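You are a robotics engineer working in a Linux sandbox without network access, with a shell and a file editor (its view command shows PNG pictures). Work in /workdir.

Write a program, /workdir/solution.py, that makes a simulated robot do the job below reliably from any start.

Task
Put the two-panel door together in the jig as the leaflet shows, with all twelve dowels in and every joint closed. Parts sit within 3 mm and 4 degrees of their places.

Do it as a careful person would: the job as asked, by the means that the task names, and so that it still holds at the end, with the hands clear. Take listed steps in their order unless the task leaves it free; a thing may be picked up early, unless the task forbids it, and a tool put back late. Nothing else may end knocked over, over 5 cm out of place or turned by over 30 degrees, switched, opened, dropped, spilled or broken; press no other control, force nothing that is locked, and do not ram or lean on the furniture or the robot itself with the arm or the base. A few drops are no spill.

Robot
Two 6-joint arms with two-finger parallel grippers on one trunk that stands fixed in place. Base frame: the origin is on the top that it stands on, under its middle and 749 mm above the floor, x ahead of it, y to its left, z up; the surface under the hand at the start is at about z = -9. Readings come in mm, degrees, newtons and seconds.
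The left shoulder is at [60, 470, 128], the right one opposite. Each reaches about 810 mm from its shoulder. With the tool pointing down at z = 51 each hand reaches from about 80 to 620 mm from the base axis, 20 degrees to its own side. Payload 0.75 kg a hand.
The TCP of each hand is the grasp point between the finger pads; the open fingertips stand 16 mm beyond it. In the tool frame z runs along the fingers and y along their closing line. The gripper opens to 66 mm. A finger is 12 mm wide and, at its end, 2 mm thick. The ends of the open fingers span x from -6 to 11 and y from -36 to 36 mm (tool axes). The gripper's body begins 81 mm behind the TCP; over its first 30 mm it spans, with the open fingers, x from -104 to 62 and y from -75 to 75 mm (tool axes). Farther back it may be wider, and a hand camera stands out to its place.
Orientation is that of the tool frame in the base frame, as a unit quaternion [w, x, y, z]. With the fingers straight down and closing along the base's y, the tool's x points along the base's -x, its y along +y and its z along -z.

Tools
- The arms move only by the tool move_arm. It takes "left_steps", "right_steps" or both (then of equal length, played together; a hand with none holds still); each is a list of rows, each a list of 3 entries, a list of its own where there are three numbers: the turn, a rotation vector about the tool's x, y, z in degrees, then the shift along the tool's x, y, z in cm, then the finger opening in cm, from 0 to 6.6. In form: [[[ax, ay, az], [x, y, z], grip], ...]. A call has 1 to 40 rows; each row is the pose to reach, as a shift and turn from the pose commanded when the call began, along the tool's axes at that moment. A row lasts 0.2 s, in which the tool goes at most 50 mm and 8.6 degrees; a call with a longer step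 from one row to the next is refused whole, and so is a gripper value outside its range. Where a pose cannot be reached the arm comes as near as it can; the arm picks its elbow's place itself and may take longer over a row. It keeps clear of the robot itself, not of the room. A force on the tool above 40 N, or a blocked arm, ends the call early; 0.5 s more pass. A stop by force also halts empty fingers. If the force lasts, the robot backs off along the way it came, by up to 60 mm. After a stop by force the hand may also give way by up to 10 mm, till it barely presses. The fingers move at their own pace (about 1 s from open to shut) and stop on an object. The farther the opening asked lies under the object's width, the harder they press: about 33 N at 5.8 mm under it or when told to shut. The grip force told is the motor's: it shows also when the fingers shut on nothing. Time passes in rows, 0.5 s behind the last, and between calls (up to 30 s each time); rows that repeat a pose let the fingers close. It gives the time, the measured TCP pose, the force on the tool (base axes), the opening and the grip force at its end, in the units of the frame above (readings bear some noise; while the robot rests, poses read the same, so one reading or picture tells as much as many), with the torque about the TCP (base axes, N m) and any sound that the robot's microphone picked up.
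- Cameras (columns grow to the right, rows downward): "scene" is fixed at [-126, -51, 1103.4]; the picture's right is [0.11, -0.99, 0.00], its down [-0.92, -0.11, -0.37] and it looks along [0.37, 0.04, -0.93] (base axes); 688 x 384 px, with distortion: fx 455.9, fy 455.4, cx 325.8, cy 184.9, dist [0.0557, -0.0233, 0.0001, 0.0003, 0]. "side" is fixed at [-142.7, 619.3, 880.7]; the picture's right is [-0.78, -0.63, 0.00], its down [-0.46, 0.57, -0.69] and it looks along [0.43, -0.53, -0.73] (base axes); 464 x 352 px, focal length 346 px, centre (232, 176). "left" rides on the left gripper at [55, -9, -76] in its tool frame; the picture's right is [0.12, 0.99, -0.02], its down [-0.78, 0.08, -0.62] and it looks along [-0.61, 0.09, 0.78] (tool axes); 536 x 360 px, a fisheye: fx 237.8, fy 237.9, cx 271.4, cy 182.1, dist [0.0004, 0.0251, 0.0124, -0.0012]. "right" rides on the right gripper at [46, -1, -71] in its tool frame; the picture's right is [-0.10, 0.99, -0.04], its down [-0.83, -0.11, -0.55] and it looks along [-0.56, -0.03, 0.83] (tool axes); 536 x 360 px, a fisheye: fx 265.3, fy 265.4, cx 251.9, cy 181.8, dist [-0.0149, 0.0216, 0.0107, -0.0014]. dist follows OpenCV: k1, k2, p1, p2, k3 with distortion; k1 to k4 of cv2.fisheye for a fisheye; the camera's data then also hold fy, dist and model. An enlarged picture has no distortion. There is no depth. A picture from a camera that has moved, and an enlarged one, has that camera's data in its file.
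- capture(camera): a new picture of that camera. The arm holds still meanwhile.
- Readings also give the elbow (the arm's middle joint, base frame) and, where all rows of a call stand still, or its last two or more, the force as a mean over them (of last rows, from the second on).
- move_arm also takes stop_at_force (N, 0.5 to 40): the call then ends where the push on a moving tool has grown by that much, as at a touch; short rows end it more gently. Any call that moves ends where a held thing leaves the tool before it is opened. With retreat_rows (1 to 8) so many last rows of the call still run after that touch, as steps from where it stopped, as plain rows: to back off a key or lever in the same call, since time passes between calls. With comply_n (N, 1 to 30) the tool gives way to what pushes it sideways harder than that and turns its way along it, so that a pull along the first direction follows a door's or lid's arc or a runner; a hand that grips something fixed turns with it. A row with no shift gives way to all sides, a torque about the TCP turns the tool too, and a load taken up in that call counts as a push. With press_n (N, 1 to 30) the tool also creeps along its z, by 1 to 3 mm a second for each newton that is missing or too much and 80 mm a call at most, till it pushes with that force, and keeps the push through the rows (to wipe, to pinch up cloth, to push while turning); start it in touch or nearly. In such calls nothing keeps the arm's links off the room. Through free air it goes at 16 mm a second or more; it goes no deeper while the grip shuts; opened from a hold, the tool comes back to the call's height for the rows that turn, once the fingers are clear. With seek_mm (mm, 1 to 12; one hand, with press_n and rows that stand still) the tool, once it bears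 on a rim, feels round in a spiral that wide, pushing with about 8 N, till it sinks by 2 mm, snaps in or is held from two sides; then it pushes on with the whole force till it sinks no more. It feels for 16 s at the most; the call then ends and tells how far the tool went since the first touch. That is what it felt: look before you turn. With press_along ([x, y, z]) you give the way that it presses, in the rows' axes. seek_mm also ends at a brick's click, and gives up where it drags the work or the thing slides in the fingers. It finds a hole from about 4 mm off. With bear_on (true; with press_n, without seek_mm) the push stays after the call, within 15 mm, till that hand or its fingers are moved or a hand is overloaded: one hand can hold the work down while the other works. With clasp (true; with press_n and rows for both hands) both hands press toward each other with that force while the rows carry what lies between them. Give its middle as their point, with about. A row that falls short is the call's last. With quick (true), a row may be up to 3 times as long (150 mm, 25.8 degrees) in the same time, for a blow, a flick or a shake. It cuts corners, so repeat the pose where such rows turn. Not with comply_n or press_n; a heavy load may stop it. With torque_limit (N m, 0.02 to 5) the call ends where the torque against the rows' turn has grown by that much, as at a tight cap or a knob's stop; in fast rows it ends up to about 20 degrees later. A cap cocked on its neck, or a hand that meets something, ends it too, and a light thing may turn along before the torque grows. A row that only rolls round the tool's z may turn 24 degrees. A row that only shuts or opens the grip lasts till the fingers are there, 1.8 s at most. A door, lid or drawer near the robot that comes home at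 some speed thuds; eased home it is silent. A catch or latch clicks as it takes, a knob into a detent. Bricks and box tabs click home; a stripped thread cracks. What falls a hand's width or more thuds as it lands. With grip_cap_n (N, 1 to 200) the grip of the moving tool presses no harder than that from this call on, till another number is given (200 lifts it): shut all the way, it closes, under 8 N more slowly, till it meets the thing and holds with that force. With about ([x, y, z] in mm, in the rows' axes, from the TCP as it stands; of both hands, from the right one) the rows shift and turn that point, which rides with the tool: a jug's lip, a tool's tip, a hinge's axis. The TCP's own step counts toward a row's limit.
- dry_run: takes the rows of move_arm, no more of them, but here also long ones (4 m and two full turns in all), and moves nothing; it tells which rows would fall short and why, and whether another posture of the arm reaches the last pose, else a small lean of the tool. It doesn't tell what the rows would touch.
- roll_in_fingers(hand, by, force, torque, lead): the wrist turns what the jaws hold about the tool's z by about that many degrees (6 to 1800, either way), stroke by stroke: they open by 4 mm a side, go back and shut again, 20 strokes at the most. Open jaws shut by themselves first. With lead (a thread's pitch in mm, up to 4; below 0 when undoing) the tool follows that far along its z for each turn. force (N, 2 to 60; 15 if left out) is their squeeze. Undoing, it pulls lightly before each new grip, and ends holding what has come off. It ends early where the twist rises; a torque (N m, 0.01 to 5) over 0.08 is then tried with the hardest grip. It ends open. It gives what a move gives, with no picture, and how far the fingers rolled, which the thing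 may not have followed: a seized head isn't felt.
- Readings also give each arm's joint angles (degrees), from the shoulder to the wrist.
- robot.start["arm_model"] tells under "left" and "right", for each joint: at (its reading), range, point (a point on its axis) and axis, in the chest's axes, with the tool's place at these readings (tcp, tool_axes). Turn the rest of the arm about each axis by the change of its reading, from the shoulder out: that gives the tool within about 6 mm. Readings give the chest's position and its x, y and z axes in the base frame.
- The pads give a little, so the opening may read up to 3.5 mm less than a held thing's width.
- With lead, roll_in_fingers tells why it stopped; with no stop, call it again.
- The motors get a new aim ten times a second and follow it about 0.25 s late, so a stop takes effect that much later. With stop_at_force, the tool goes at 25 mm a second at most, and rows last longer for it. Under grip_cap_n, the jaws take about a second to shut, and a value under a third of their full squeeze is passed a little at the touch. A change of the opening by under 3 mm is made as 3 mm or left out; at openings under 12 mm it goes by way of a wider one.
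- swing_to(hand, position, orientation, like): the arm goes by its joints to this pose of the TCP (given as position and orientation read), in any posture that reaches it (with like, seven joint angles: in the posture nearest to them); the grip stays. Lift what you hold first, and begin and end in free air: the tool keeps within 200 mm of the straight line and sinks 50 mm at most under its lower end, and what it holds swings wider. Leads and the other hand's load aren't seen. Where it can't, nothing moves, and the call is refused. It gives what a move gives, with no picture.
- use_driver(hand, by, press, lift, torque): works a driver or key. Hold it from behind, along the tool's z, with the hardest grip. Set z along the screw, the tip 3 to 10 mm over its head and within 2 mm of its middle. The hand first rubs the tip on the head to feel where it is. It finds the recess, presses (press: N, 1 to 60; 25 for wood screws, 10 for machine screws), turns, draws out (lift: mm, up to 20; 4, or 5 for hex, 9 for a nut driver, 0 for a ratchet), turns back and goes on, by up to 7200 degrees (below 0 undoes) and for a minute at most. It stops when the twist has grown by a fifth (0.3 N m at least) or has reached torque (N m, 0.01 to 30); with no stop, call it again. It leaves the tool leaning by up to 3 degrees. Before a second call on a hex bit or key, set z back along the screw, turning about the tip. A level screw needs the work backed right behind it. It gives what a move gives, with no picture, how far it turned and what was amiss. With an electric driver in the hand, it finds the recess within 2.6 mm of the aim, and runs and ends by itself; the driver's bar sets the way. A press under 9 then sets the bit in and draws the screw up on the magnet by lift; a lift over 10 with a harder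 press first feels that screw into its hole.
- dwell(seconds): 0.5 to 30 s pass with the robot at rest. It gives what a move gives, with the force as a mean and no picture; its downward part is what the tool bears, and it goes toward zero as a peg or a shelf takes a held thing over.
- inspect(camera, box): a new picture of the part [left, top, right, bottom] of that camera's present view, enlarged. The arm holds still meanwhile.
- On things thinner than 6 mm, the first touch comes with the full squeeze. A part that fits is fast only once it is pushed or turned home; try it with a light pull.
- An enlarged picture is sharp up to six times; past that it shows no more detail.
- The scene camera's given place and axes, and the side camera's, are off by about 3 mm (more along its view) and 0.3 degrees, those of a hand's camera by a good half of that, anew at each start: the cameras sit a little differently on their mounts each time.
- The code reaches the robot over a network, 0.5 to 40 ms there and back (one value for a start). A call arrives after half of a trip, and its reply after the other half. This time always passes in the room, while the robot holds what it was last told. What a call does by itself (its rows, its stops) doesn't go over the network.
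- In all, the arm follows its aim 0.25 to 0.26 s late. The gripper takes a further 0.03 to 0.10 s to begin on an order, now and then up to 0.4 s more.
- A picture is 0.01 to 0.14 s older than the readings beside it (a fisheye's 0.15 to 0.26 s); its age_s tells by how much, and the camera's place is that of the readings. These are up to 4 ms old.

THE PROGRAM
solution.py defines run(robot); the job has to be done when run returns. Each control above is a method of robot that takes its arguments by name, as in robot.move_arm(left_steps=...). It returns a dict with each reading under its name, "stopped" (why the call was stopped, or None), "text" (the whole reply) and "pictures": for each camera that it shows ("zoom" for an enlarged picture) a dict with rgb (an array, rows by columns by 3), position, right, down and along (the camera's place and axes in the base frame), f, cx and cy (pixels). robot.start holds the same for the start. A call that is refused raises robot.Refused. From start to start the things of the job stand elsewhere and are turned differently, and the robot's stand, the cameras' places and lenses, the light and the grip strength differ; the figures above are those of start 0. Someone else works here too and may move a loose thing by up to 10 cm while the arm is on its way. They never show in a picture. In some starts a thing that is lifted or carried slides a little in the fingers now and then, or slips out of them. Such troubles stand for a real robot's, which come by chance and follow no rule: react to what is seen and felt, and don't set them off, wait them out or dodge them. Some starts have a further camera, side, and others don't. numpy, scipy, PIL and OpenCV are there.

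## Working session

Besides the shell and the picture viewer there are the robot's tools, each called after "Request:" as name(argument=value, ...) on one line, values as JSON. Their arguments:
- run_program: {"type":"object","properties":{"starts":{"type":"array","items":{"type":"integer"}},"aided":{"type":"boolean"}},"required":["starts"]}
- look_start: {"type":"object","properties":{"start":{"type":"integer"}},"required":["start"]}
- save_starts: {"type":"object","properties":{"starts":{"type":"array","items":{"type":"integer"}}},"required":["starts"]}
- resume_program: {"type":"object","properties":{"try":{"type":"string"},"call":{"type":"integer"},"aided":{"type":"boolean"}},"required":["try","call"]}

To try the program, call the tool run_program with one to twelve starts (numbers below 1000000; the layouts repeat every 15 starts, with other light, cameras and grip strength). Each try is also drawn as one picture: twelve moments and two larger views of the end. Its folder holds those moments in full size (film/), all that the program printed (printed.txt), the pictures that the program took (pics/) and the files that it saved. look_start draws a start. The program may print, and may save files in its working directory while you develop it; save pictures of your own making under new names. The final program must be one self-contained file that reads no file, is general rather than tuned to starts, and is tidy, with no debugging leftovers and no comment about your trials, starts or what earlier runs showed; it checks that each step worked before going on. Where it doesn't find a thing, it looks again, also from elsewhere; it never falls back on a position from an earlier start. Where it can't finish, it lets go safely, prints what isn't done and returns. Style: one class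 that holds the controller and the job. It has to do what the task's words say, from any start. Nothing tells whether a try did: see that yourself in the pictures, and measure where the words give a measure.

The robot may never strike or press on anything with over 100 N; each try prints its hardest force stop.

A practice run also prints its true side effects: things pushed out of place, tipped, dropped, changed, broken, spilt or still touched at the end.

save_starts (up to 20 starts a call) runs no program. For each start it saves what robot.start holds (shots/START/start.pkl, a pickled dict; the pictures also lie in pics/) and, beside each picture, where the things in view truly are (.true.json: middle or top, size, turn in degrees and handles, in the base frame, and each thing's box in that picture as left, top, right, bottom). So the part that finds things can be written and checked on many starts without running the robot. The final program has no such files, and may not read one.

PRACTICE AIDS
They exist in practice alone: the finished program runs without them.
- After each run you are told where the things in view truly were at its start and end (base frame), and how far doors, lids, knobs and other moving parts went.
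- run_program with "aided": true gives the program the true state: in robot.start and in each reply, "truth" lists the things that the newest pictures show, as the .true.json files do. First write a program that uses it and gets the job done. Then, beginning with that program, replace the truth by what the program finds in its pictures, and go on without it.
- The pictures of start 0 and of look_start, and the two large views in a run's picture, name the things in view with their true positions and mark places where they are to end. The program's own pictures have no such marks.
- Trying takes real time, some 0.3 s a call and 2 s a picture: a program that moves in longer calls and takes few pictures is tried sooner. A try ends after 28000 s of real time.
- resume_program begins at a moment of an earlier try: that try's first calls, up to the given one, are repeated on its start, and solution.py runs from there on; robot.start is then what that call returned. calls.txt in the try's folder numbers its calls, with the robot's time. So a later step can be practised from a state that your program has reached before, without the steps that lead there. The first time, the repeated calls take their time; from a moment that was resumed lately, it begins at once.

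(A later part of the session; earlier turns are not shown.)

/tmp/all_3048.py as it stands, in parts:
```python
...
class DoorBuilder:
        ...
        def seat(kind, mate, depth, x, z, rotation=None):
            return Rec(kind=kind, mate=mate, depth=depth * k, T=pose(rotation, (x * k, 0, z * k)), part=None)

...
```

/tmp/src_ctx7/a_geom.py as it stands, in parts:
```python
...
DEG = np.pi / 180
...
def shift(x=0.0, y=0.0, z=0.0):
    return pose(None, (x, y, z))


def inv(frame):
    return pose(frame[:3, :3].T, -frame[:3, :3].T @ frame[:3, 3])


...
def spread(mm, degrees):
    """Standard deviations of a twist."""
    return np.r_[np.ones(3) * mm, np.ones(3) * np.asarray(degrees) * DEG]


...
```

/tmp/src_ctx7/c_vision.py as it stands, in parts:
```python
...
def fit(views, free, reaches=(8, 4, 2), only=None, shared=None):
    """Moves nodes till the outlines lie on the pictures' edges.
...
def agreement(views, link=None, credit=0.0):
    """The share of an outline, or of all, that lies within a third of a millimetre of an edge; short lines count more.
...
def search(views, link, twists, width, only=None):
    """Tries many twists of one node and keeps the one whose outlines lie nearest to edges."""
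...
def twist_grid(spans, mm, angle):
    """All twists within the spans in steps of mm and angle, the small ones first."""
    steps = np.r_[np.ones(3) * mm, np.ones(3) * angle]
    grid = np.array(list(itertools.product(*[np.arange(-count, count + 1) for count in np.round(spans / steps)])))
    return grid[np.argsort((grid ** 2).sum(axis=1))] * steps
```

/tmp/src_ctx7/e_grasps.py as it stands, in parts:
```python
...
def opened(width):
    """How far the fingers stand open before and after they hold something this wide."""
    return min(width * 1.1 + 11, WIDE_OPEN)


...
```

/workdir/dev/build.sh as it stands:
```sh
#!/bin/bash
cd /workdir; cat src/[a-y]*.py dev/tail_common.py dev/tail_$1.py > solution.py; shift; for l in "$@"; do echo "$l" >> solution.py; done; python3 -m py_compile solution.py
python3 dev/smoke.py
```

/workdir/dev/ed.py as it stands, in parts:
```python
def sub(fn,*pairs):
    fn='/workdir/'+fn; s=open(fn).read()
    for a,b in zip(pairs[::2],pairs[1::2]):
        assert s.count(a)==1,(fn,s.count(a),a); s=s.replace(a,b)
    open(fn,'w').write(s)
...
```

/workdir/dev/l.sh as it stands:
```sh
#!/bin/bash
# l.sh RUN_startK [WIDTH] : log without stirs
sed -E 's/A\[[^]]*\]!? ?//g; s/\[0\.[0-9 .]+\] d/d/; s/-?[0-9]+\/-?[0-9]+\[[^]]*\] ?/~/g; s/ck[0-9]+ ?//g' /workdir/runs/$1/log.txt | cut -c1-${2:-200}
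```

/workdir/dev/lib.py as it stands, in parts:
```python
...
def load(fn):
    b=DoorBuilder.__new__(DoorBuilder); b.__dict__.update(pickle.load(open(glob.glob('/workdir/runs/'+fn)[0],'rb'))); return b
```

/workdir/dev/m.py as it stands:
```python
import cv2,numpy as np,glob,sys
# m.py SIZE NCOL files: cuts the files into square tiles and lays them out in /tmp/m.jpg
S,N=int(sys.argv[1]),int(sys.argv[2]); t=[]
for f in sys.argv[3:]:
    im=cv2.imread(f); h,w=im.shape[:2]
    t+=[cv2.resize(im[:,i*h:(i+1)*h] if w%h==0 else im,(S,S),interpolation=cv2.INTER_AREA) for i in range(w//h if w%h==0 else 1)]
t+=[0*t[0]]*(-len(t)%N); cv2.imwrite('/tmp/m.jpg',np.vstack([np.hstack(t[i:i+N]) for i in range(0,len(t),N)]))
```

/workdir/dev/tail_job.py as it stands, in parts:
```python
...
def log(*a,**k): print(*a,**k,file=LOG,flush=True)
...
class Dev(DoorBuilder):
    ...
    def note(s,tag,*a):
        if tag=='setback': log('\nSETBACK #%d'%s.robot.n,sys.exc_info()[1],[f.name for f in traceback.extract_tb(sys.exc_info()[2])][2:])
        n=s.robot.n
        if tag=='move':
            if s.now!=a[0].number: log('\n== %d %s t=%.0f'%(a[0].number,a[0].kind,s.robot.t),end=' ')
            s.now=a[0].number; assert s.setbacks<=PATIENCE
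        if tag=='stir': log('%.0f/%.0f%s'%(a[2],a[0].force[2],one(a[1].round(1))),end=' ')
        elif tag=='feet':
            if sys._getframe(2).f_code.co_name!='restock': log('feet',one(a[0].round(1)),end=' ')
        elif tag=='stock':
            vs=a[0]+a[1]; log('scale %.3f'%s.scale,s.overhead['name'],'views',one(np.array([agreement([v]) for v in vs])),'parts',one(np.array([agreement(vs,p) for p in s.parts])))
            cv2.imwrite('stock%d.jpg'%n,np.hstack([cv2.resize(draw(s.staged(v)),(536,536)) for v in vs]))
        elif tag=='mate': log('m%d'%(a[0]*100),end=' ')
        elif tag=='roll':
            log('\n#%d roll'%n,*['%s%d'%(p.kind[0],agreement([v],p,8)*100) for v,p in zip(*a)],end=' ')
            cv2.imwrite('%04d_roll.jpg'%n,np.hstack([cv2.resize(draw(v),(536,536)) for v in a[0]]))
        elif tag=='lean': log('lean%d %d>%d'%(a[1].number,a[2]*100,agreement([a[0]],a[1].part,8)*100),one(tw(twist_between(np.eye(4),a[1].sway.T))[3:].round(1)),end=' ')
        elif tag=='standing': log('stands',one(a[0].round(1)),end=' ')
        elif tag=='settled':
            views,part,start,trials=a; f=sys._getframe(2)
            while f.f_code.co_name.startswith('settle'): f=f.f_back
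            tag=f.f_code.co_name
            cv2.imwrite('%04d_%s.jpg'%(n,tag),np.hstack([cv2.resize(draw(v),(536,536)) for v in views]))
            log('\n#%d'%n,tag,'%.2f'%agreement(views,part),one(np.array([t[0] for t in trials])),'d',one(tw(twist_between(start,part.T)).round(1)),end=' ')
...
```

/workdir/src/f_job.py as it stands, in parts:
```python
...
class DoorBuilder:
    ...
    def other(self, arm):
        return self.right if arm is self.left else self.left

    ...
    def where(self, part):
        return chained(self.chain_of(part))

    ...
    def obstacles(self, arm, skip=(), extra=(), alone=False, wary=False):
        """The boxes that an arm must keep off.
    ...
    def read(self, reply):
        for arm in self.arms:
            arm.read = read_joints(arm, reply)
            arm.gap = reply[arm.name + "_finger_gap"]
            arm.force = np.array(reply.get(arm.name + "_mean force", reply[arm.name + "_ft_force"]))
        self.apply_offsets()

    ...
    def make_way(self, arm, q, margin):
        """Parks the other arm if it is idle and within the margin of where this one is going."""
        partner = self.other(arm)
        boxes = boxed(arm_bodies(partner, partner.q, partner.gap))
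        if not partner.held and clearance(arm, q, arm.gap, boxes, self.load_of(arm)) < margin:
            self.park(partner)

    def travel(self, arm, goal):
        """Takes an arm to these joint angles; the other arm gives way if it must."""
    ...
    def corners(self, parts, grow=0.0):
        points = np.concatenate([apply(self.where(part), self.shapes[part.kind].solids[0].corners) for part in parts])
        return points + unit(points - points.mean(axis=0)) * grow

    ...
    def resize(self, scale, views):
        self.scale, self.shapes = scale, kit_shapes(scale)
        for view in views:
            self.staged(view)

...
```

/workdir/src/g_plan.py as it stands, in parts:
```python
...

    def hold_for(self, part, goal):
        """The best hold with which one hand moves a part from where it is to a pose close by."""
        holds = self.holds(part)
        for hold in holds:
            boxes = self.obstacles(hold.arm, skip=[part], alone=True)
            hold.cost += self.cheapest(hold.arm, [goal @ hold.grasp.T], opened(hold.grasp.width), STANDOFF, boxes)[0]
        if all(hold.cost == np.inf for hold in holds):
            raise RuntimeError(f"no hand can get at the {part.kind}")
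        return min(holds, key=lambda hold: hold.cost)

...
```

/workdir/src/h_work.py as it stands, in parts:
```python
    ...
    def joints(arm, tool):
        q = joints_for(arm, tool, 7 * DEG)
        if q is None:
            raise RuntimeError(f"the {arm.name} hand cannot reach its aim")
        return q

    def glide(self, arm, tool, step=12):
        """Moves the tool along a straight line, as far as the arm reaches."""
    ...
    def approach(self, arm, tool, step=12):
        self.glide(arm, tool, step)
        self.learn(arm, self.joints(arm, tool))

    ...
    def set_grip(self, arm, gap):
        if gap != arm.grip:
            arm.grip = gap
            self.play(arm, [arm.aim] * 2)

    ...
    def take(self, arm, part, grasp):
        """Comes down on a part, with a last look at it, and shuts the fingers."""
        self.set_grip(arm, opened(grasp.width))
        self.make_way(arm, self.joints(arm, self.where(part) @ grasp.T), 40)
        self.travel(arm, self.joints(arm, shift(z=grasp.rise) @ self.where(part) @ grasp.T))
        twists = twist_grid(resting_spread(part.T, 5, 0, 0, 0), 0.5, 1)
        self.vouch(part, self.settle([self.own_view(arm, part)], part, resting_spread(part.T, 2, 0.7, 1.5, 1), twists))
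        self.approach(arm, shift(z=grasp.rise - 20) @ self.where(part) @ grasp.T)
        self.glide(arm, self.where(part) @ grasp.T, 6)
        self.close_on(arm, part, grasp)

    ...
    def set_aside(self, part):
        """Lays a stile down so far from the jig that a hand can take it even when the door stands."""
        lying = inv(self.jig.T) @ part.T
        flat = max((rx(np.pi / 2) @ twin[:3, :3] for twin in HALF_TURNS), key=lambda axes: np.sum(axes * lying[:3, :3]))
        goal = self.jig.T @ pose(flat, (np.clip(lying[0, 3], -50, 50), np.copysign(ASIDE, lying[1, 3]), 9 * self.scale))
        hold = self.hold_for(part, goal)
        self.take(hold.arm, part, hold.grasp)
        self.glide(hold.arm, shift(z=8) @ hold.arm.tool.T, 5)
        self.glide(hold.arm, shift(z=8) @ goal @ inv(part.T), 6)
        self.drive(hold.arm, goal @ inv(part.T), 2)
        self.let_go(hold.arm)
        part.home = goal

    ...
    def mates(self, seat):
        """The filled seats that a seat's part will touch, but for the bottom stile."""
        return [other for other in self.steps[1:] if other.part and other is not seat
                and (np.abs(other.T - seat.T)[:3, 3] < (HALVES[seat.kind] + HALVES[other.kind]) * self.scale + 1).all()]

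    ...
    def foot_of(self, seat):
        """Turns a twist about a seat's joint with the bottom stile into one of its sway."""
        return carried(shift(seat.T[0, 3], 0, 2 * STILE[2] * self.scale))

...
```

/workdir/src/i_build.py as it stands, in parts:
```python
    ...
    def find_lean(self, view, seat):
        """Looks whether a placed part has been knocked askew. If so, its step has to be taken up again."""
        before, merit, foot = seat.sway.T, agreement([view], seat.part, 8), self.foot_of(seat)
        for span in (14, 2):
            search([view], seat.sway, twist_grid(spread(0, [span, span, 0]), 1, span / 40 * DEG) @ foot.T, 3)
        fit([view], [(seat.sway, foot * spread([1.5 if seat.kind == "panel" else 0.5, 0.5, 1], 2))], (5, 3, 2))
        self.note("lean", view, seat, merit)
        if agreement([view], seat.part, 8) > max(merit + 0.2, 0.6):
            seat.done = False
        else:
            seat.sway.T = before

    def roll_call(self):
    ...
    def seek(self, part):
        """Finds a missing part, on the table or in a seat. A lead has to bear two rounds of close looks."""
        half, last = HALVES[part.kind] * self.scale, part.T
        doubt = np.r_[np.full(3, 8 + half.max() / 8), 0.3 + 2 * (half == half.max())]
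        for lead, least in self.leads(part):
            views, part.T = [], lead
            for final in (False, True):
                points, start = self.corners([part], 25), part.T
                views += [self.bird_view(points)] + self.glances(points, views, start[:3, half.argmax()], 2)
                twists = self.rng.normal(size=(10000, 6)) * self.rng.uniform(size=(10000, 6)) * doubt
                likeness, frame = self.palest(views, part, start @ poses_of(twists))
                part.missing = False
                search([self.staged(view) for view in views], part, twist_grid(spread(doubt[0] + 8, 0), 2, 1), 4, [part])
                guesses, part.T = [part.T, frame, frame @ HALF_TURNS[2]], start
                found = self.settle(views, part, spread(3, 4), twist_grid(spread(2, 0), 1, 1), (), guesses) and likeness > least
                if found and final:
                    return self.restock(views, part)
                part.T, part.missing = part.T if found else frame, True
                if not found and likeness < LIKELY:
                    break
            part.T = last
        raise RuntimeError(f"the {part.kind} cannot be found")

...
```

```bash
cd /workdir && cat src/c_vision.py
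```

```text
# ---------------------------------------------------------------- fitting outlines to pictures

def camera_pose(picture):
    axes = np.c_[picture["right"], picture["down"], picture["along"]]
    return pose(Rotation.from_matrix(axes).as_matrix(), picture["position"])


def make_view(picture, chain, things, screens=()):
    """A picture with its camera's chain of poses, the (shape, chain) pairs in it and what else hides them."""
    image = cv2.GaussianBlur(np.asarray(picture["rgb"], np.float32), (0, 0), 0.7)
    image *= 110.0 / max(np.percentile(image[::6, ::6].mean(axis=2), 70), 25.0)
    grain = np.median(np.linalg.norm(image[::4, 2::4] - image[::4, :-2:4], axis=2))
    return Rec(image=image, f=picture["f"], centre=np.array([picture["cx"], picture["cy"]]) - 0.5, chain=list(chain),
               things=list(things), screens=list(screens), floor=max(2.0, 0.6 * grain), nearness=None)


def project(view, points):
    local = apply(inv(chained(view.chain)), points)
    depth = np.maximum(local[..., 2:], 1e-3)
    return local[..., :2] / depth * view.f + view.centre, local[..., 2]


def colours(view, pixels):
    flat = np.asarray(pixels, np.float32).reshape(len(pixels), -1, 2)
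    got = cv2.remap(view.image, flat[..., 0], flat[..., 1], cv2.INTER_LINEAR, borderMode=cv2.BORDER_REPLICATE)
    return got.reshape(np.shape(pixels)[:-1] + (3,))


def in_frame(view, pixels, depth, border=4):
    size = np.array(view.image.shape[1::-1])
    return (depth > 15) & (pixels > border).all(axis=-1) & (pixels < size - 1 - border).all(axis=-1)


def blocked(eye, points, bodies):
    """Which points a convex solid of the (shape, chain) pairs hides from the eye."""
    out = np.zeros(len(points), bool)
    if not len(points):
        return out
    for shape, chain in bodies:
        back = inv(chained(chain))
        start = apply(back, eye)
        rays = apply(back, points) - start
        lengths = np.linalg.norm(rays, axis=1)
        for solid in shape.solids:
            along = np.clip(rays @ (solid.middle - start) / lengths ** 2, 0, 1)
            close = np.linalg.norm(start + rays * along[:, None] - solid.middle, axis=1) < solid.radius
            which = np.flatnonzero(close & ~out)
            if not len(which):
                continue
            rate = rays[which] @ solid.planes[:, :3].T
            rate[np.abs(rate) < 1e-9] = 1e-9
            at = -(solid.planes[:, :3] @ start + solid.planes[:, 3] + 0.15) / rate
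            enter = np.where(rate < 0, at, 0).max(axis=1).clip(0)
            leave = np.where(rate > 0, at, 1).min(axis=1).clip(max=1)
            out[which] = leave > enter
    return out


def seen(view, points):
    pixels, depth = project(view, points)
    return in_frame(view, pixels, depth) & ~blocked(chained(view.chain)[:3, 3], points, view.things + view.screens)


def outline(view, shape, chain, pitch):
    """Points of a shape's edges that show in a view, with their directions, in the shape's frame."""
    frame = chained(chain)
    eye = chained(view.chain)[:3, 3]
    local_eye = apply(inv(frame), eye)
    sight = unit(local_eye - shape.edges[:, 0])
    fronts = np.einsum("nj,nkj->nk", sight, shape.edges[:, 2:])
    facing = fronts.prod(axis=1) < 0 if shape.blunt else fronts.max(axis=1) > 0.1
    points, ways, lines = [shape.edges[facing, 0]], [shape.edges[facing, 1]], [shape.lines[facing]]
    for number, rod in enumerate(shape.rods):
        rod_points, rod_ways, rod_lines = rod_outline(rod, local_eye)
        points.append(rod_points)
        ways.append(rod_ways)
        lines.append(rod_lines + 1000 + 20 * number)
    points, ways, lines = np.concatenate(points), np.concatenate(ways), np.concatenate(lines)
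    pixels, depth = project(view, apply(frame, points))
    keep = np.flatnonzero(in_frame(view, pixels, depth))
    cells = (pixels[keep] // pitch).astype(np.int64)
    keep = keep[np.unique((lines[keep] * 1000 + cells[:, 0]) * 1000 + cells[:, 1], return_index=True)[1]]
    keep = keep[~blocked(eye, apply(frame, points[keep]), view.things + view.screens)]
    return Rec(view=view, shape=shape, chain=chain, points=points[keep], ways=ways[keep], lines=lines[keep])


def locate(trace):
    frame = chained(trace.chain)
    trace.world = apply(frame, trace.points)
    trace.pixels, trace.depth = project(trace.view, trace.world)


def pixel_jacobian(trace, nodes):
    """How a trace's pixels move with a twist of each node: points x 2 x (6 a node)."""
    view = trace.view
    axes = chained(view.chain)[:3, :3]
    flat = (trace.pixels - view.centre) / view.f
    by_world = (axes.T[None, :2] - flat[:, :, None] * axes.T[None, 2:]) * (view.f / trace.depth)[:, None, None]
    out = np.zeros((len(flat), 2, 6 * len(nodes)))
    for sign, chain in ((1, trace.chain), (-1, view.chain)):
        frame = np.eye(4)
        for link in chain:
            frame = frame @ link.T
            for k, free in enumerate(nodes):
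                if free is link:
                    by_shift = sign * by_world @ frame[:3, :3]
                    out[:, :, 6 * k:6 * k + 3] += by_shift
                    out[:, :, 6 * k + 3:6 * k + 6] += np.cross(apply(inv(frame), trace.world)[:, None], by_shift)
    return out


def traces_of(views, nodes, pitch, only=None):
    traces = []
    for view in views:
        for shape, chain in view.things:
            moves = any(sum(link is free for link in chain + view.chain) == 1 for free in nodes) or not nodes
            if not moves or (only is not None and not any(chain[-1] is link for link in only)):
                continue
            trace = outline(view, shape, chain, pitch)
            if len(trace.points):
                locate(trace)
                ahead = project(view, apply(chained(chain), trace.points + 0.2 * trace.ways))[0]
                trace.along = unit(ahead - trace.pixels)
                trace.normal = trace.along[:, ::-1] * [1, -1]
                traces.append(trace)
    return traces


def find_edges(trace, reach):
    """Looks across each outline point for up to four steps in colour."""
    steps = np.arange(-int(reach) - 2, int(reach) + 3)
    spots = (trace.pixels[:, None, None] + trace.normal[:, None, None] * steps[None, :, None, None]
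             + trace.along[:, None, None] * np.array([-1.3, 0, 1.3])[None, None, :, None])
    profile = colours(trace.view, spots).mean(axis=2)
    slope = np.linalg.norm(profile[:, 2:] - profile[:, :-2], axis=2) / 2
    before, here, after = slope[:, :-2], slope[:, 1:-1], slope[:, 2:]
    peaks = np.where((here > before) & (here >= after) & (here > trace.view.floor), here, 0)
    offsets = steps[2:-2] + 0.5 * (before - after) / np.minimum(before - 2 * here + after, -1e-6)
    best = np.argsort(-peaks, axis=1)[:, :4]
    strength = np.take_along_axis(peaks, best, axis=1)
    trace.trust = strength ** 2 / (strength ** 2 + (3 * trace.view.floor) ** 2)
    offsets = np.where(strength > 0, np.take_along_axis(offsets, best, axis=1), 0)
    trace.found = (trace.pixels * trace.normal).sum(axis=1)[:, None] + offsets


def match_edges(trace, width):
    """Gives each outline point its likeliest edge, the distance to it and a weight."""
    gaps = trace.found - (trace.pixels * trace.normal).sum(axis=1)[:, None]
    weights = trace.trust / (1 + (gaps / width) ** 2) ** 2
    pick = weights.argmax(axis=1)[:, None]
    trace.gap = np.take_along_axis(gaps, pick, axis=1)[:, 0]
    trace.weight = np.take_along_axis(weights, pick, axis=1)[:, 0]


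def fit(views, free, reaches=(8, 4, 2), only=None, shared=None):
    """Moves nodes till the outlines lie on the pictures' edges.

    free lists (node, spread[, expected pose]). Each column of shared is a further source of error that twists all
    nodes together; its size is given back as "sources".
    """
    nodes = [entry[0] for entry in free]
    means = [entry[2] if len(entry) > 2 else entry[0].T.copy() for entry in free]
    size = 6 * len(nodes)
    shared = np.zeros((size, 0)) if shared is None else shared
    own = block_diag(*[np.diag(entry[1]) if np.ndim(entry[1]) == 1 else entry[1] for entry in free])
    prior = np.linalg.inv(own @ own.T + shared @ shared.T + 1e-10 * np.eye(size))

    def strayed():
        return np.concatenate([twist_between(mean, link.T) for link, mean in zip(nodes, means)])

    traces, info = [], prior
    for reach in reaches:
        traces = traces_of(views, nodes, 8, only)
        for trace in traces:
            find_edges(trace, reach)
            trace.rows = np.einsum("ni,nij->nj", trace.normal, pixel_jacobian(trace, nodes))
            counts = np.unique(trace.lines, return_inverse=True, return_counts=True)
            trace.share = 1 / (0.35 ** 2 + 0.2 ** 2 * counts[2][counts[1]])
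        for width in np.maximum(np.array([0.8, 0.6, 0.45, 0.35]) * reach, 1.0):
            info, pull = prior.copy(), -prior @ strayed()
            for trace in traces:
                locate(trace)
                match_edges(trace, width)
                weighted = trace.rows.T * (trace.weight * trace.share / max(width / 1.5, 1) ** 2)
                info += weighted @ trace.rows
                pull += weighted @ trace.gap
            for link, step in zip(nodes, np.linalg.solve(info, pull).reshape(-1, 6)):
                link.T = twisted(link.T, step)
    for trace in traces:
        locate(trace)
        match_edges(trace, 1.5)
    return Rec(traces=traces, doubt=np.linalg.inv(info), sources=shared.T @ prior @ strayed())


def support(traces, link=None):
    """The share of outline points that lie on an edge, and their number."""
    hits = [(np.abs(t.gap) < 1.3) & (t.weight > 0.05) for t in traces if link is None or t.chain[-1] is link]
    hits = np.concatenate(hits) if hits else np.zeros(0)
    return hits.sum() / max(len(hits), 1), int(hits.sum())


def agreement(views, link=None, credit=0.0):
    """The share of an outline, or of all, that lies within a third of a millimetre of an edge; short lines count more.

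    With credit, a thing of which little shows is given the benefit of the doubt.
    """
    hits, total = credit, credit + 0.5
    for trace in traces_of(views, [], 8, link and [link]):
        find_edges(trace, 5)
        match_edges(trace, 2.5)
        _, line_of, counts = np.unique(trace.lines, return_inverse=True, return_counts=True)
        weights = counts[line_of] ** -0.5
        hits += weights @ ((np.abs(trace.gap) < np.maximum(1.4, trace.view.f / trace.depth / 3)) & (trace.weight > 0.02))
        total += weights.sum()
    return hits / total


def edge_nearness(view):
    """For eight directions, each pixel's distance to the next edge that runs that way."""
    if view.nearness is None:
        smooth = cv2.GaussianBlur(view.image, (0, 0), 0.8)
        gx, gy = (cv2.Sobel(smooth, cv2.CV_32F, a, 1 - a) / 8 for a in (1, 0))
        xx, yy, xy = (gx * gx).sum(axis=2), (gy * gy).sum(axis=2), (gx * gy).sum(axis=2)
        angle = 0.5 * np.arctan2(2 * xy, xx - yy)
        size = np.sqrt(xx + yy) * 16
        edges = cv2.Canny((size * np.cos(angle)).astype(np.int16), (size * np.sin(angle)).astype(np.int16),
                          24 * view.floor, 56 * view.floor, L2gradient=True) > 0
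        view.nearness = np.stack([
            cv2.distanceTransform(np.uint8(~(edges & (np.abs(np.sin(angle - k * np.pi / 8)) < 0.36))), cv2.DIST_L2, 3)
            for k in range(8)]).clip(0, 200).astype(np.float16)
    return view.nearness


def search(views, link, twists, width, only=None):
    """Tries many twists of one node and keeps the one whose outlines lie nearest to edges."""
    scores = np.zeros(len(twists))
    twists = np.asarray(twists, np.float32)
    for trace in traces_of(views, [link], 14, only):
        nearness = edge_nearness(trace.view)
        bins = np.round(np.arctan2(trace.normal[:, 1], trace.normal[:, 0]) / (np.pi / 8)).astype(int) % 8
        rates = pixel_jacobian(trace, [link]).astype(np.float32)
        for k, (pixel, rate) in enumerate(zip(trace.pixels.astype(np.float32), rates)):
            u, v = (pixel[:, None] + 0.5 + rate @ twists.T).astype(int)
            inside = (u >= 0) & (v >= 0) & (u < nearness.shape[2]) & (v < nearness.shape[1])
            scores += np.where(inside, 1 / (1 + (np.float32(nearness[bins[k], v * inside, u * inside]) / width) ** 2), 0.25)
    if scores.any():
        link.T = twisted(link.T, twists[scores.argmax()].astype(float))


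def twist_grid(spans, mm, angle):
    """All twists within the spans in steps of mm and angle, the small ones first."""
    steps = np.r_[np.ones(3) * mm, np.ones(3) * angle]
    grid = np.array(list(itertools.product(*[np.arange(-count, count + 1) for count in np.round(spans / steps)])))
    return grid[np.argsort((grid ** 2).sum(axis=1))] * steps
```

```bash
cd /workdir && cat dev/ed.py && cat > /tmp/e.py <<'EOF'
exec(open('/workdir/dev/ed.py').read())
sub('src/g_plan.py','''    def hold_for(self, part, goal):
        """The best hold with which one hand moves a part from where it is to a pose close by."""
        holds = self.holds(part)
        for hold in holds:
            boxes = self.obstacles(hold.arm, skip=[part], alone=True)''','''    def hold_for(self, part, goal, along=()):
        """The best hold with which one hand moves a part, and those that come along, to a pose close by."""
        holds = self.holds(part)
        for hold in holds:
            boxes = self.obstacles(hold.arm, skip=[part, *along], alone=True)''')
sub('src/h_work.py','''        hold = self.hold_for(part, goal)
        self.take(hold.arm, part, hold.grasp)
        self.glide(hold.arm, goal @ inv(part.T), 3)''','''        hold = self.hold_for(part, goal, [mate.part for mate in self.mates(seat)])
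        self.take(hold.arm, part, hold.grasp)
        self.glide(hold.arm, goal @ inv(part.T), 3)''')
sub('src/i_build.py','''        before, merit, foot = seat.sway.T, agreement([view], seat.part, 8), self.foot_of(seat)
        for span in (14, 2):
            search([view], seat.sway, twist_grid(spread(0, [span, span, 0]), 1, span / 40 * DEG) @ foot.T, 3)
        fit([view], [(seat.sway, foot * spread([1.5 if seat.kind == "panel" else 0.5, 0.5, 1], 2))], (5, 3, 2))
        self.note("lean", view, seat, merit)
        if agreement([view], seat.part, 8) > max(merit + 0.2, 0.6):
            seat.done = False
        else:
            seat.sway.T = before
''','''        foot, starts = self.foot_of(seat), [other.sway.T for other in [seat] + self.mates(seat) if other.kind != "dowel"]
        trials = [(max(agreement([view], seat.part, 8) + 0.2, 0.65), seat.sway.T, seat.done)]
        for seat.sway.T, spans in [(starts[0], (14, 2))] + [(start, (2,)) for start in starts]:
            for span in spans:
                search([view], seat.sway, twist_grid(spread(0, [span, span, 0]), 1, span / 40 * DEG) @ foot.T, 3)
            fit([view], [(seat.sway, foot * spread([1.5 if seat.kind == "panel" else 0.5, 0.5, 1], 2))], (5, 3, 2))
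            trials.append((agreement([view], seat.part, 8), seat.sway.T, False))
        _, seat.sway.T, seat.done = max(trials, key=lambda trial: trial[0])
        self.note("lean", view, seat, trials)
''')
sub('dev/tail_job.py',"""log('lean%d %d>%d'%(a[1].number,a[2]*100,agreement([a[0]],a[1].part,8)*100),""","""log('lean%d'%a[1].number,*[int(t[0]*100) for t in a[2]],""")
EOF
python3 /tmp/e.py && dev/build.sh job "RESUME=('042_start121',1186)" PATIENCE=6 "DROPS=lambda rng:{18:1}" SEED=49
```

```text
def sub(fn,*pairs):
    fn='/workdir/'+fn; s=open(fn).read()
    for a,b in zip(pairs[::2],pairs[1::2]):
        assert s.count(a)==1,(fn,s.count(a),a); s=s.replace(a,b)
    open(fn,'w').write(s)
def redef(fn,name,text):
    """replace the def called name by text"""
    import re
    fn='/workdir/'+fn; s=open(fn).read(); m=list(re.finditer(r'^( *)def %s\('%name,s,re.M)); assert len(m)==1,(name,len(m)); m=m[0]; n=len(m.group(1))
    e=re.compile(r'\n+(?= {0,%d}[^ \n])|\n*\Z'%n).search(s,m.end())
    open(fn,'w').write(s[:m.start()]+text.strip('\n')+s[e.start():])
Setback: the stile has slipped out of the left hand.
smoke ok inspect
```

Request:
resume_program(try="042_start121", call=1186)

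```text
start 121: the program ran to its end; ended at 4719 s after 337 calls; force stops 0; side effects: none; picture: runs/051_start121/film.png
truly, at the start (base frame, mm): door stile middle [377.0, 22.0, 8.0], turned -98.0 degrees; door stile middle [199.0, 49.0, 8.0], turned -95.0 degrees; single-grooved rail middle [321.0, 267.0, 13.0], turned -103.0 degrees; twin-grooved rail middle [316.0, 354.0, 13.0], turned -92.0 degrees; single-grooved rail middle [334.0, 436.0, 13.0], turned -111.0 degrees; door panel middle [331.0, -344.0, 93.0], turned -95.0 degrees; door panel middle [396.0, -349.0, 93.0], turned -95.0 degrees; fluted dowel middle [201.0, -262.0, 21.0], turned -95.0 degrees; fluted dowel middle [199.0, -290.0, 21.0], turned -95.0 degrees; fluted dowel middle [197.0, -318.0, 21.0], turned -95.0 degrees; fluted dowel middle [194.0, -346.0, 21.0], turned -95.0 degrees; fluted dowel middle [192.0, -374.0, 21.0], turned -95.0 degrees; fluted dowel middle [190.0, -402.0, 21.0], turned -95.0 degrees; fluted dowel middle [233.0, -265.0, 21.0], turned -95.0 degrees; fluted dowel middle [231.0, -293.0, 21.0], turned -95.0 degrees; fluted dowel middle [228.0, -321.0, 21.0], turned -95.0 degrees
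truly, at the end (base frame, mm): door stile middle [295.0, 6.0, 27.0], turned -95.0 degrees; door stile middle [295.0, 5.0, 235.0], turned -95.0 degrees; single-grooved rail middle [309.0, 173.0, 131.0], turned -95.0 degrees; twin-grooved rail middle [295.0, 5.0, 131.0], turned -95.0 degrees; single-grooved rail middle [281.0, -162.0, 131.0], turned 85.0 degrees; door panel middle [288.0, -78.0, 130.0], turned -95.0 degrees; door panel middle [302.0, 89.0, 130.0], turned -95.0 degrees
   #1191 heard: thud, thud
Setback: the stile has slipped out of the left hand.
Setback: the twin is not in the fingers.
Setback: a panel is not where it was.
done 19 real 1143 cpu 98
```

```bash
cd /workdir && dev/l.sh 051_start121 200 | tail -70
```

```text
== 18 stile t=0 
DROP #1190 stile [326 96 415.]

SETBACK #1192 the stile has slipped out of the left hand ['advance', 'hand_over', 'travel', 'go', 'follow', 'check_grips']
lean7 65 82 28 32 30 [-7.4 0.1 -0.4] lean8 65 85 32 30 [-7.2 0.1 -0.] lean10 67 91 45 91 43 [-7.7 0.8 -0.4] lean11 65 91 39 92 97 [-7.1 -0.2 0.] 
#1200 roll s97 t88 r96 r61 p91 p97 lean9 65 97 55 97 [-7.2 -0.2 -0.9] 
#1207 roll s61 t87 r97 r97 p89 p97 
#1208 pale 1 None 0.48 [429 -9 2 99 0 -90.] 
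#1215 pale 3 None 0.49 [428 -7 2 99 0 -90.] 
#1215 seek 0.99 d [0.7 -2.3 1.4 0.8 179.7 -0.7] 
#1220 pale 6 None 0.48 [428 -10 4 -81 0 -92.] 
#1220 seek 0.89 d [-0.1 -0.2 -0.1 -0.1 -179.9 3.] grooves [-0.05 -0.] 
FOUND stile [427 -8 5 99 -1 -88.] None 
== 7 twin t=3688 
#1228 standing 0.83 d [0.1 0.1 1.6 0.9 -0.1 0.4] stands [[-0.4 22.4 0.6]] m72 m72 m95 m86 m93 m86 
#1234 take 0.92 d [1.1 -0.6 -0.2 -1 0.1 1.3] 
SETBACK #1245 the twin is not in the fingers ['advance', 'press_home', 'straighten', 'take', 'close_on']
lean8 65 90 53 62 [-4.2 0.2 0.] lean11 65 96 89 97 96 [-5.1 2.1 -0.4] 
#1254 roll s86 t94 r92 r94 p94 p97 s94 
#1264 standing 0.73 d [-2.4 0.7 -1.2 -0.4 -1.4 -1.5] stands [[-3.6 20.8 -1.]] m88 m88 m56 m84 m66 m77 
#1267 take 0.74 d [-1.2 0.6 -0.5 1.7 -0.2 -0.8] lean8 65 84 52 42 [-0.4 0.2 -0.] lean9 65 93 42 38 [-0.2 -0.1 -1.1] lean10 65 97 49 94 88 [-0.4 0.9 -0.7] lean11 65 85 63 97 97 [0 -0.4 0.4] 
#1294 roll s96 t83 r88 r93 p97 p97 s91 
#1300 standing 0.84 d [-0.8 1.5 1.6 -0.3 -0.1 -0.1] stands [[-0.5 0.5 1.4]] m88 m88 m91 m88 m88 m88 
== 8 rail t=3926 
#1308 standing 0.83 d [-0.4 -0.5 -0.3 0.4 -0.3 0.5] stands [[-0.7 -1 -0.2]] m88 m88 m94 m88 m88 
== 9 rail t=3957 
#1317 standing 0.95 d [-0.1 1.6 -0.5 -0.7 -0.2 0.] stands [[0.5 -1.7 -0.1]] m88 m88 m88 m88 m88 
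== 10 panel t=4004 
#1323 standing 0.98 d [0 2.9 0.3 -0.2 -0.8 0.3] stands [[-0.2 1.5 -1.2]] m74 m91 
== 11 panel t=4025 
#1329 standing 0.95 d [-0.5 -0.1 0.9 0.3 0.9 -0.3] stands [[-1 -0.4 0.6]] m84 m92 
== 18 stile t=4048 
#1333 take 0.97 d [-0.3 -0.1 -0.1 -1.4 0 0.] 
#1348 hand_over 0.98 d [-3.6 -1.3 0.1 0.6 0.4 0.2] 
#1374 put 0.99 d [3.3 -0.1 1.6 -0.3 0.2 0.1] m56 m92 m91 m90 m88 m61 m95 m70 m87 m87 m83 feet [13.6 13.9] ~~~~
#1399 put 0.89 d [0.4 -0.3 0.7 0.2 -0.8 0.] m93 m90 m98 m93 m91 m88 m88 m91 m91 m84 m93 feet [-5.9 -12.2] ~
#1420 standing 0.98 d [0.5 1.7 0.3 0.1 -0.1 0.2] stands [[-0.4 -0.3 0.2] [-0.4 -0.2 0.4]] m87 m97 m98 m41 
SETBACK #1420 a panel is not where it was ['advance', 'press_home', 'standing', 'check_mates', 'vouch']

#1427 roll s93 t86 r96 r89 p80 p94 s97 
#1441 standing 0.98 d [0.3 0.1 0 0.2 0 -0.1] stands [[-0.4 -0.2 0.2] [-0.4 -0.3 0.4]] m94 m96 m98 m88 m88 m88 m88 m92 m92 m88 m88 ~~~~~~~~~~~~~~~~~~
#1492 standing 0.98 d [0 -0.2 0 -0.1 0 0.] stands [[-0.3 -0.1 0.3] [-0.3 -0.1 0.4]] m94 m98 m82 m77 m88 m88 m88 m72 m72 m88 m88 lean7 72 97 96 96 97 97 [3.2 -1.5 -0.3] 
#1503 roll s97 t97 r83 r98 p66 p94 s97 
== 7 twin t=4638 
#1514 standing 0.90 d [2.5 4.9 0.2 -2.9 1.6 0.4] stands [[-0.1 0.6 1.2]] m72 m72 m88 m88 m88 m88 m93 
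#1523 roll s97 t98 r87 r61 p94 p94 s97 
```

View /workdir/runs/051_start121/film.png

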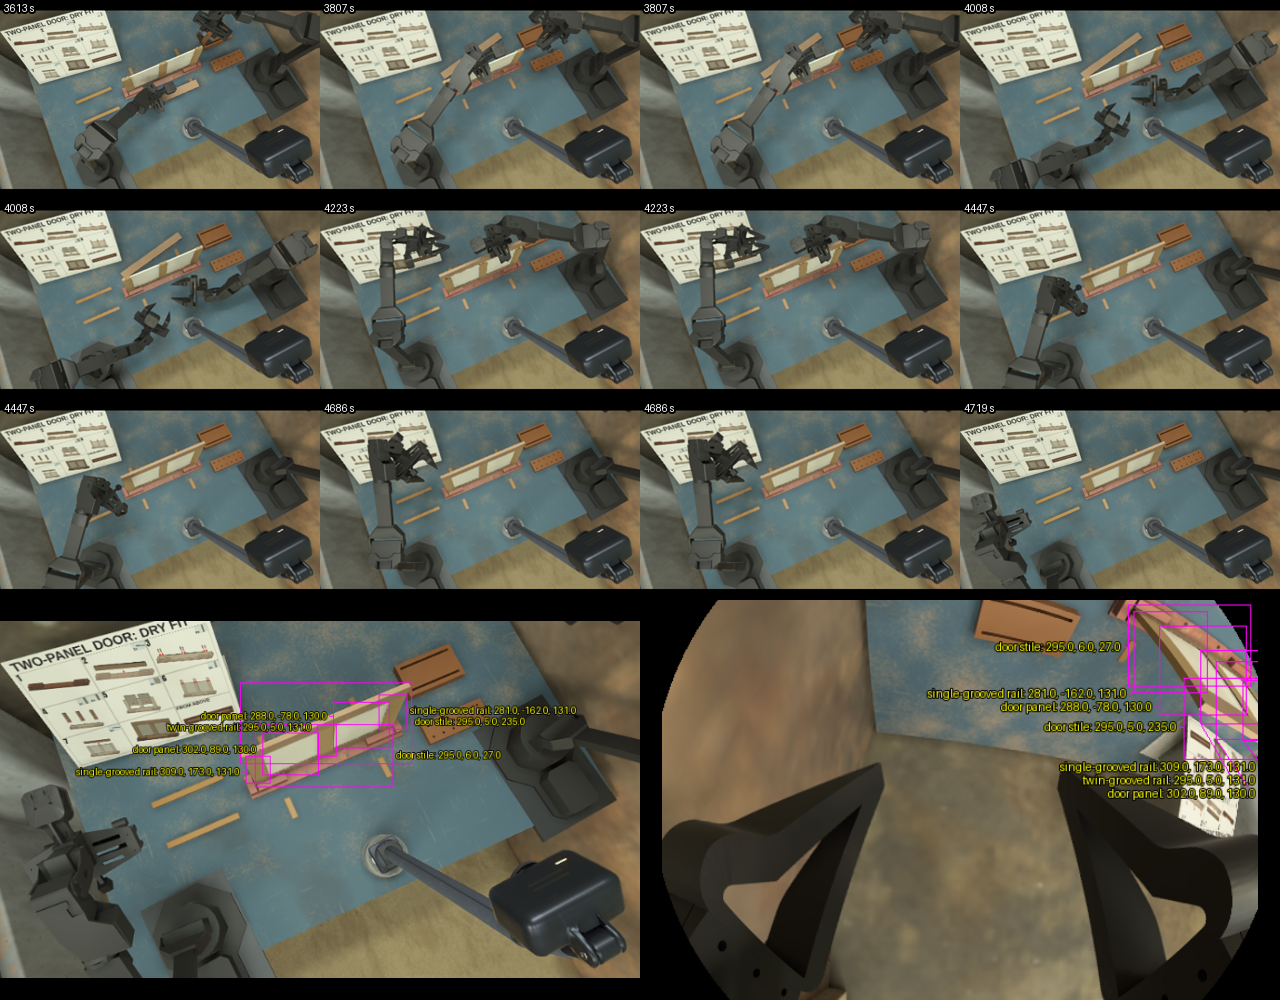

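```bash
cd /workdir && python3 - <<'EOF'
import pickle,numpy as np
np.set_printoptions(precision=1,suppress=True)
f=open('runs/051_start121/raw.pkl','rb')
while True:
    try: d=pickle.load(f)
    except EOFError: break
    if 1234<d['n']<1248 or 1267<d['n']<1286: print(d['n'],d['arm'],d['by'],d['f'],d['gap'])
EOF
grep -n "def groove_evidence" -A28 src/d_survey.py; python3 dev/m.py 400 4 runs/051_start121/1234_take.jpg runs/051_start121/1267_take.jpg; python3 -c "
import cv2,numpy as np
a=cv2.imread('runs/051_start121/1220_seek.jpg'); b=[cv2.imread('runs/051_start121/%s_take.jpg'%n) for n in (1234,1267)]
t=[a[:,i*536:(i+1)*536] for i in range(a.shape[1]//536)]+b
t=[cv2.resize(x,(450,450)) for x in t]
cv2.imwrite('/tmp/m.jpg',np.vstack([np.hstack(t[:4]),np.hstack(t[4:8])]))"
```

```text
1235 left ['follow', 'follow'] [ 3.3 -5.4  2.2] 23.1
1236 left ['follow', 'follow'] [-1.6  1.6 25.8] 22.9
1237 left ['nudge', 'close_on'] [-0.9 -0.4 35.3] 22.9
1238 left ['nudge', 'close_on'] [-1.   1.3 35.2] 22.9
1239 left ['nudge', 'close_on'] [-2.3  1.5 37.8] 22.9
1240 left ['nudge', 'close_on'] [-5.1  5.  36.6] 22.9
1241 left ['nudge', 'close_on'] [-4.3  2.4 36.4] 22.9
1242 left ['nudge', 'close_on'] [-3.3  3.1 36.8] 22.9
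1243 left ['nudge', 'close_on'] [-3.8  3.  35.8] 22.9
1244 left ['nudge', 'close_on'] [-4.   2.2 36.1] 22.9
1245 left ['set_grip', 'close_on'] [-1.7 -0.2 29. ] 6.5
1246 left ['set_grip', 'free_hands'] [-2.7  1.4 27. ] 19.0
1247 left ['follow', 'follow'] [-0.4  0.3 -3.4] 18.5
1268 left ['follow', 'follow'] [ 1.2 -1.4  2.1] 23.4
1269 left ['follow', 'follow'] [ 2.6 -6.4  2.3] 23.4
1270 left ['nudge', 'close_on'] [ 4.1 -8.1  3.3] 23.4
1271 left ['set_grip', 'close_on'] [ 2.4 -5.1  0. ] 10.1
1272 left ['follow', 'follow'] [-4.3  4.4  0.2] 10.1
1273 left ['nudge', 'straighten'] [ 2.  -2.7 -0.7] 10.1
1274 left ['nudge', 'straighten'] [ 0.9 -2.8  0.3] 10.1
1275 left ['nudge', 'straighten'] [ 4.4 -7.8  1.3] 10.1
1276 left ['nudge', 'straighten'] [ 1.4 -5.7 -0.6] 10.1
1277 left ['nudge', 'straighten'] [ 2.5 -5.1  0.2] 10.1
1278 left ['nudge', 'straighten'] [ 4.4 -8.2  0.6] 10.1
1279 left ['let_go', 'straighten'] [ 1.7 -2.8  0.1] 10.1
1280 left ['set_grip', 'withdraw'] [ 1.3 -1.9 -0.8] 23.1
1281 left ['follow', 'follow'] [-5.1  8.7 -5.8] 23.1
1282 left ['follow', 'follow'] [ 1.3 -0.9  2.8] 23.1
1283 left ['anchor', ''] [1.4 0.9 2.7] 23.1
132:def groove_evidence(views, part, shape, side):
133-    """How strongly the middle of a long narrow face differs from its lips, and how well that face was seen."""
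134-    long = int(shape.half.argmax())
135-    along, outward = np.eye(3)[long], np.eye(3)[2 - long] * side
136-    stations = np.r_[np.linspace(-0.75, -0.15, 15), np.linspace(0.15, 0.75, 15)]
137-    middles = (stations[:, None] * along + outward) * shape.half
138-    points = apply(part.T, middles[:, None] + np.linspace(-0.72, 0.72, 13)[:, None] * EY * shape.half)
139-    marks, weights = [0.0], [1e-6]
140-    for view in views:
141-        pixels = project(view, points)[0]
142-        widths = np.linalg.norm(pixels[:, -1] - pixels[:, 0], axis=1)
143-        ahead = unit(project(view, points[:, 0] + part.T[:3, long])[0] - pixels[:, 0])
144-        widths *= np.sqrt(np.clip(1 - (unit(pixels[:, -1] - pixels[:, 0]) * ahead).sum(axis=1) ** 2, 0, 1))
145-        shown = seen(view, points[:, 0]) & seen(view, points[:, -1]) & (widths > 5)
146-        if shown.any():
147-            light = np.log(colours(view, pixels[shown]).mean(axis=2) + 5)
148-            rims = np.minimum(np.maximum.accumulate(light, axis=1), np.maximum.accumulate(light[:, ::-1], axis=1)[:, ::-1])
149-            ridges = np.maximum(np.minimum.accumulate(light, axis=1), np.minimum.accumulate(light[:, ::-1], axis=1)[:, ::-1])
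150-            marks += list(np.maximum(rims - light, light - ridges).max(axis=1))
151-            weights += list(np.minimum(widths[shown], 14) - 5)
152-    return np.average(marks, weights=weights), sum(weights)
153-
154-
```

View /tmp/m.jpg

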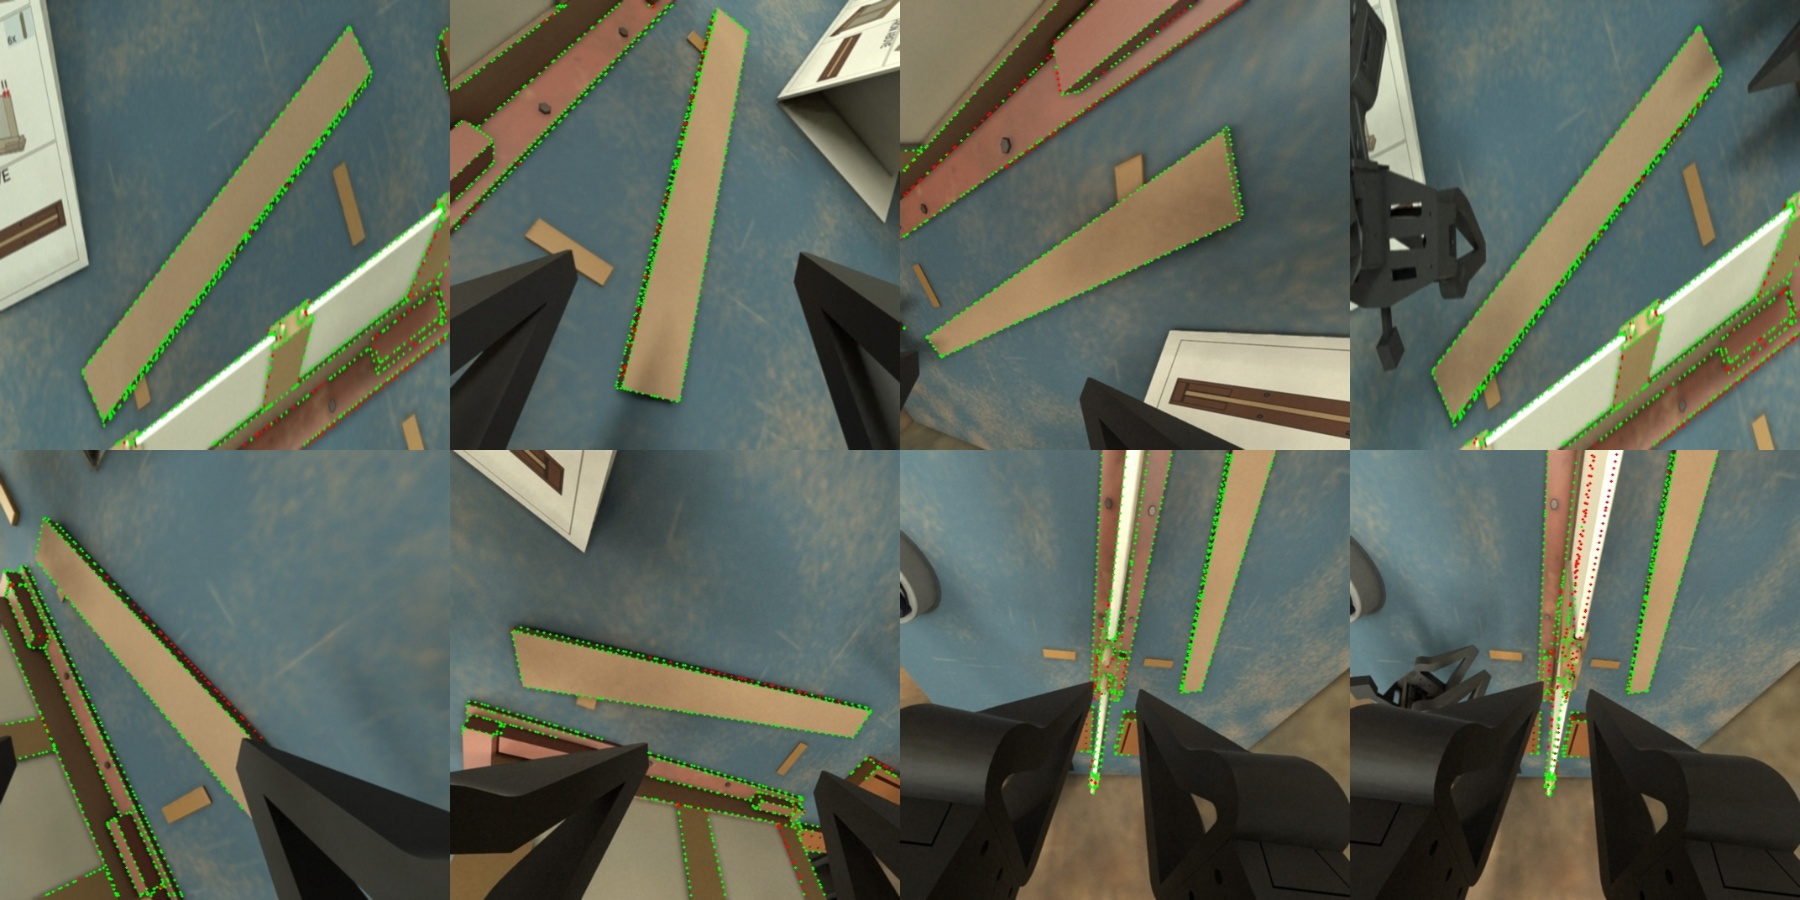

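```bash
cd /workdir && cat > /tmp/e.py <<'EOF'
exec(open('/workdir/dev/ed.py').read())
sub('src/h_work.py','''        self.set_grip(arm, opened(grasp.width))
        self.make_way(arm, self.joints(arm, self.where(part) @ grasp.T), 40)
        self.travel(arm, self.joints(arm, shift(z=grasp.rise) @ self.where(part) @ grasp.T))''','''        up = (self.where(part) @ grasp.T)[2, :3] * [1, 0, 1]
        self.set_grip(arm, opened(grasp.width))
        self.make_way(arm, self.joints(arm, self.where(part) @ grasp.T), 40)
        self.travel(arm, self.joints(arm, self.where(part) @ grasp.T @ shift(*up * grasp.rise)))''',
'''        self.approach(arm, shift(z=grasp.rise - 20) @ self.where(part) @ grasp.T)''','''        self.approach(arm, self.where(part) @ grasp.T @ shift(*up * (grasp.rise - 20)))''')
sub('src/i_build.py','''                points, start = self.corners([part], 25), part.T''','''                points, start = self.corners([part], min(100 - final * half.max(), 25)), part.T''')
EOF
python3 /tmp/e.py && dev/build.sh job "RESUME=('042_start121',1186)" PATIENCE=6 "DROPS=lambda rng:{18:1}" SEED=7
```

```text
Setback: the stile has slipped out of the left hand.
smoke ok inspect
```

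Request:
resume_program(try="042_start121", call=1186)

```text
start 121: the program ran to its end; ended at 3725 s after 75 calls; force stops 0; side effects: pd stile1 was dropped, not set down; picture: runs/052_start121/film.png
truly, at the start (base frame, mm): door stile middle [377.0, 22.0, 8.0], turned -98.0 degrees; door stile middle [199.0, 49.0, 8.0], turned -95.0 degrees; single-grooved rail middle [321.0, 267.0, 13.0], turned -103.0 degrees; twin-grooved rail middle [316.0, 354.0, 13.0], turned -92.0 degrees; single-grooved rail middle [334.0, 436.0, 13.0], turned -111.0 degrees; door panel middle [331.0, -344.0, 93.0], turned -95.0 degrees; door panel middle [396.0, -349.0, 93.0], turned -95.0 degrees; fluted dowel middle [201.0, -262.0, 21.0], turned -95.0 degrees; fluted dowel middle [199.0, -290.0, 21.0], turned -95.0 degrees; fluted dowel middle [197.0, -318.0, 21.0], turned -95.0 degrees; fluted dowel middle [194.0, -346.0, 21.0], turned -95.0 degrees; fluted dowel middle [192.0, -374.0, 21.0], turned -95.0 degrees; fluted dowel middle [190.0, -402.0, 21.0], turned -95.0 degrees; fluted dowel middle [233.0, -265.0, 21.0], turned -95.0 degrees; fluted dowel middle [231.0, -293.0, 21.0], turned -95.0 degrees; fluted dowel middle [228.0, -321.0, 21.0], turned -95.0 degrees
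truly, at the end (base frame, mm): door stile middle [295.0, 6.0, 27.0], turned -95.0 degrees; door stile middle [243.0, 80.0, 19.0], turned -103.0 degrees; single-grooved rail middle [309.0, 173.0, 131.0], turned -95.0 degrees; twin-grooved rail middle [295.0, 6.0, 131.0], turned -95.0 degrees; single-grooved rail middle [281.0, -162.0, 131.0], turned 83.0 degrees; door panel middle [288.0, -77.0, 130.0], turned -95.0 degrees; door panel middle [302.0, 90.0, 130.0], turned -95.0 degrees; fluted dowel middle [295.0, 15.0, 212.0], turned 6.0 degrees; fluted dowel middle [294.0, -4.0, 212.0], turned 71.0 degrees; fluted dowel middle [310.0, 182.0, 213.0], turned 70.0 degrees; fluted dowel middle [308.0, 164.0, 212.0], turned -50.0 degrees; door leaflet middle [618.0, 335.0, 136.0], turned -102.0 degrees
   #1190 heard: thud, thud
Setback: the stile has slipped out of the left hand.
Setback: no hand can get at the stile.
Setback: no hand can get at the stile.
Setback: no hand can get at the stile.
Setback: no hand can get at the stile.
Setback: no hand can get at the stile.
Setback: no hand can get at the stile.
mber; assert s.setbacks<=PATIENCE
                              ^^^^^^^^^^^^^^^^^^^^
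AssertionError

done 18 real 117 cpu 28
```

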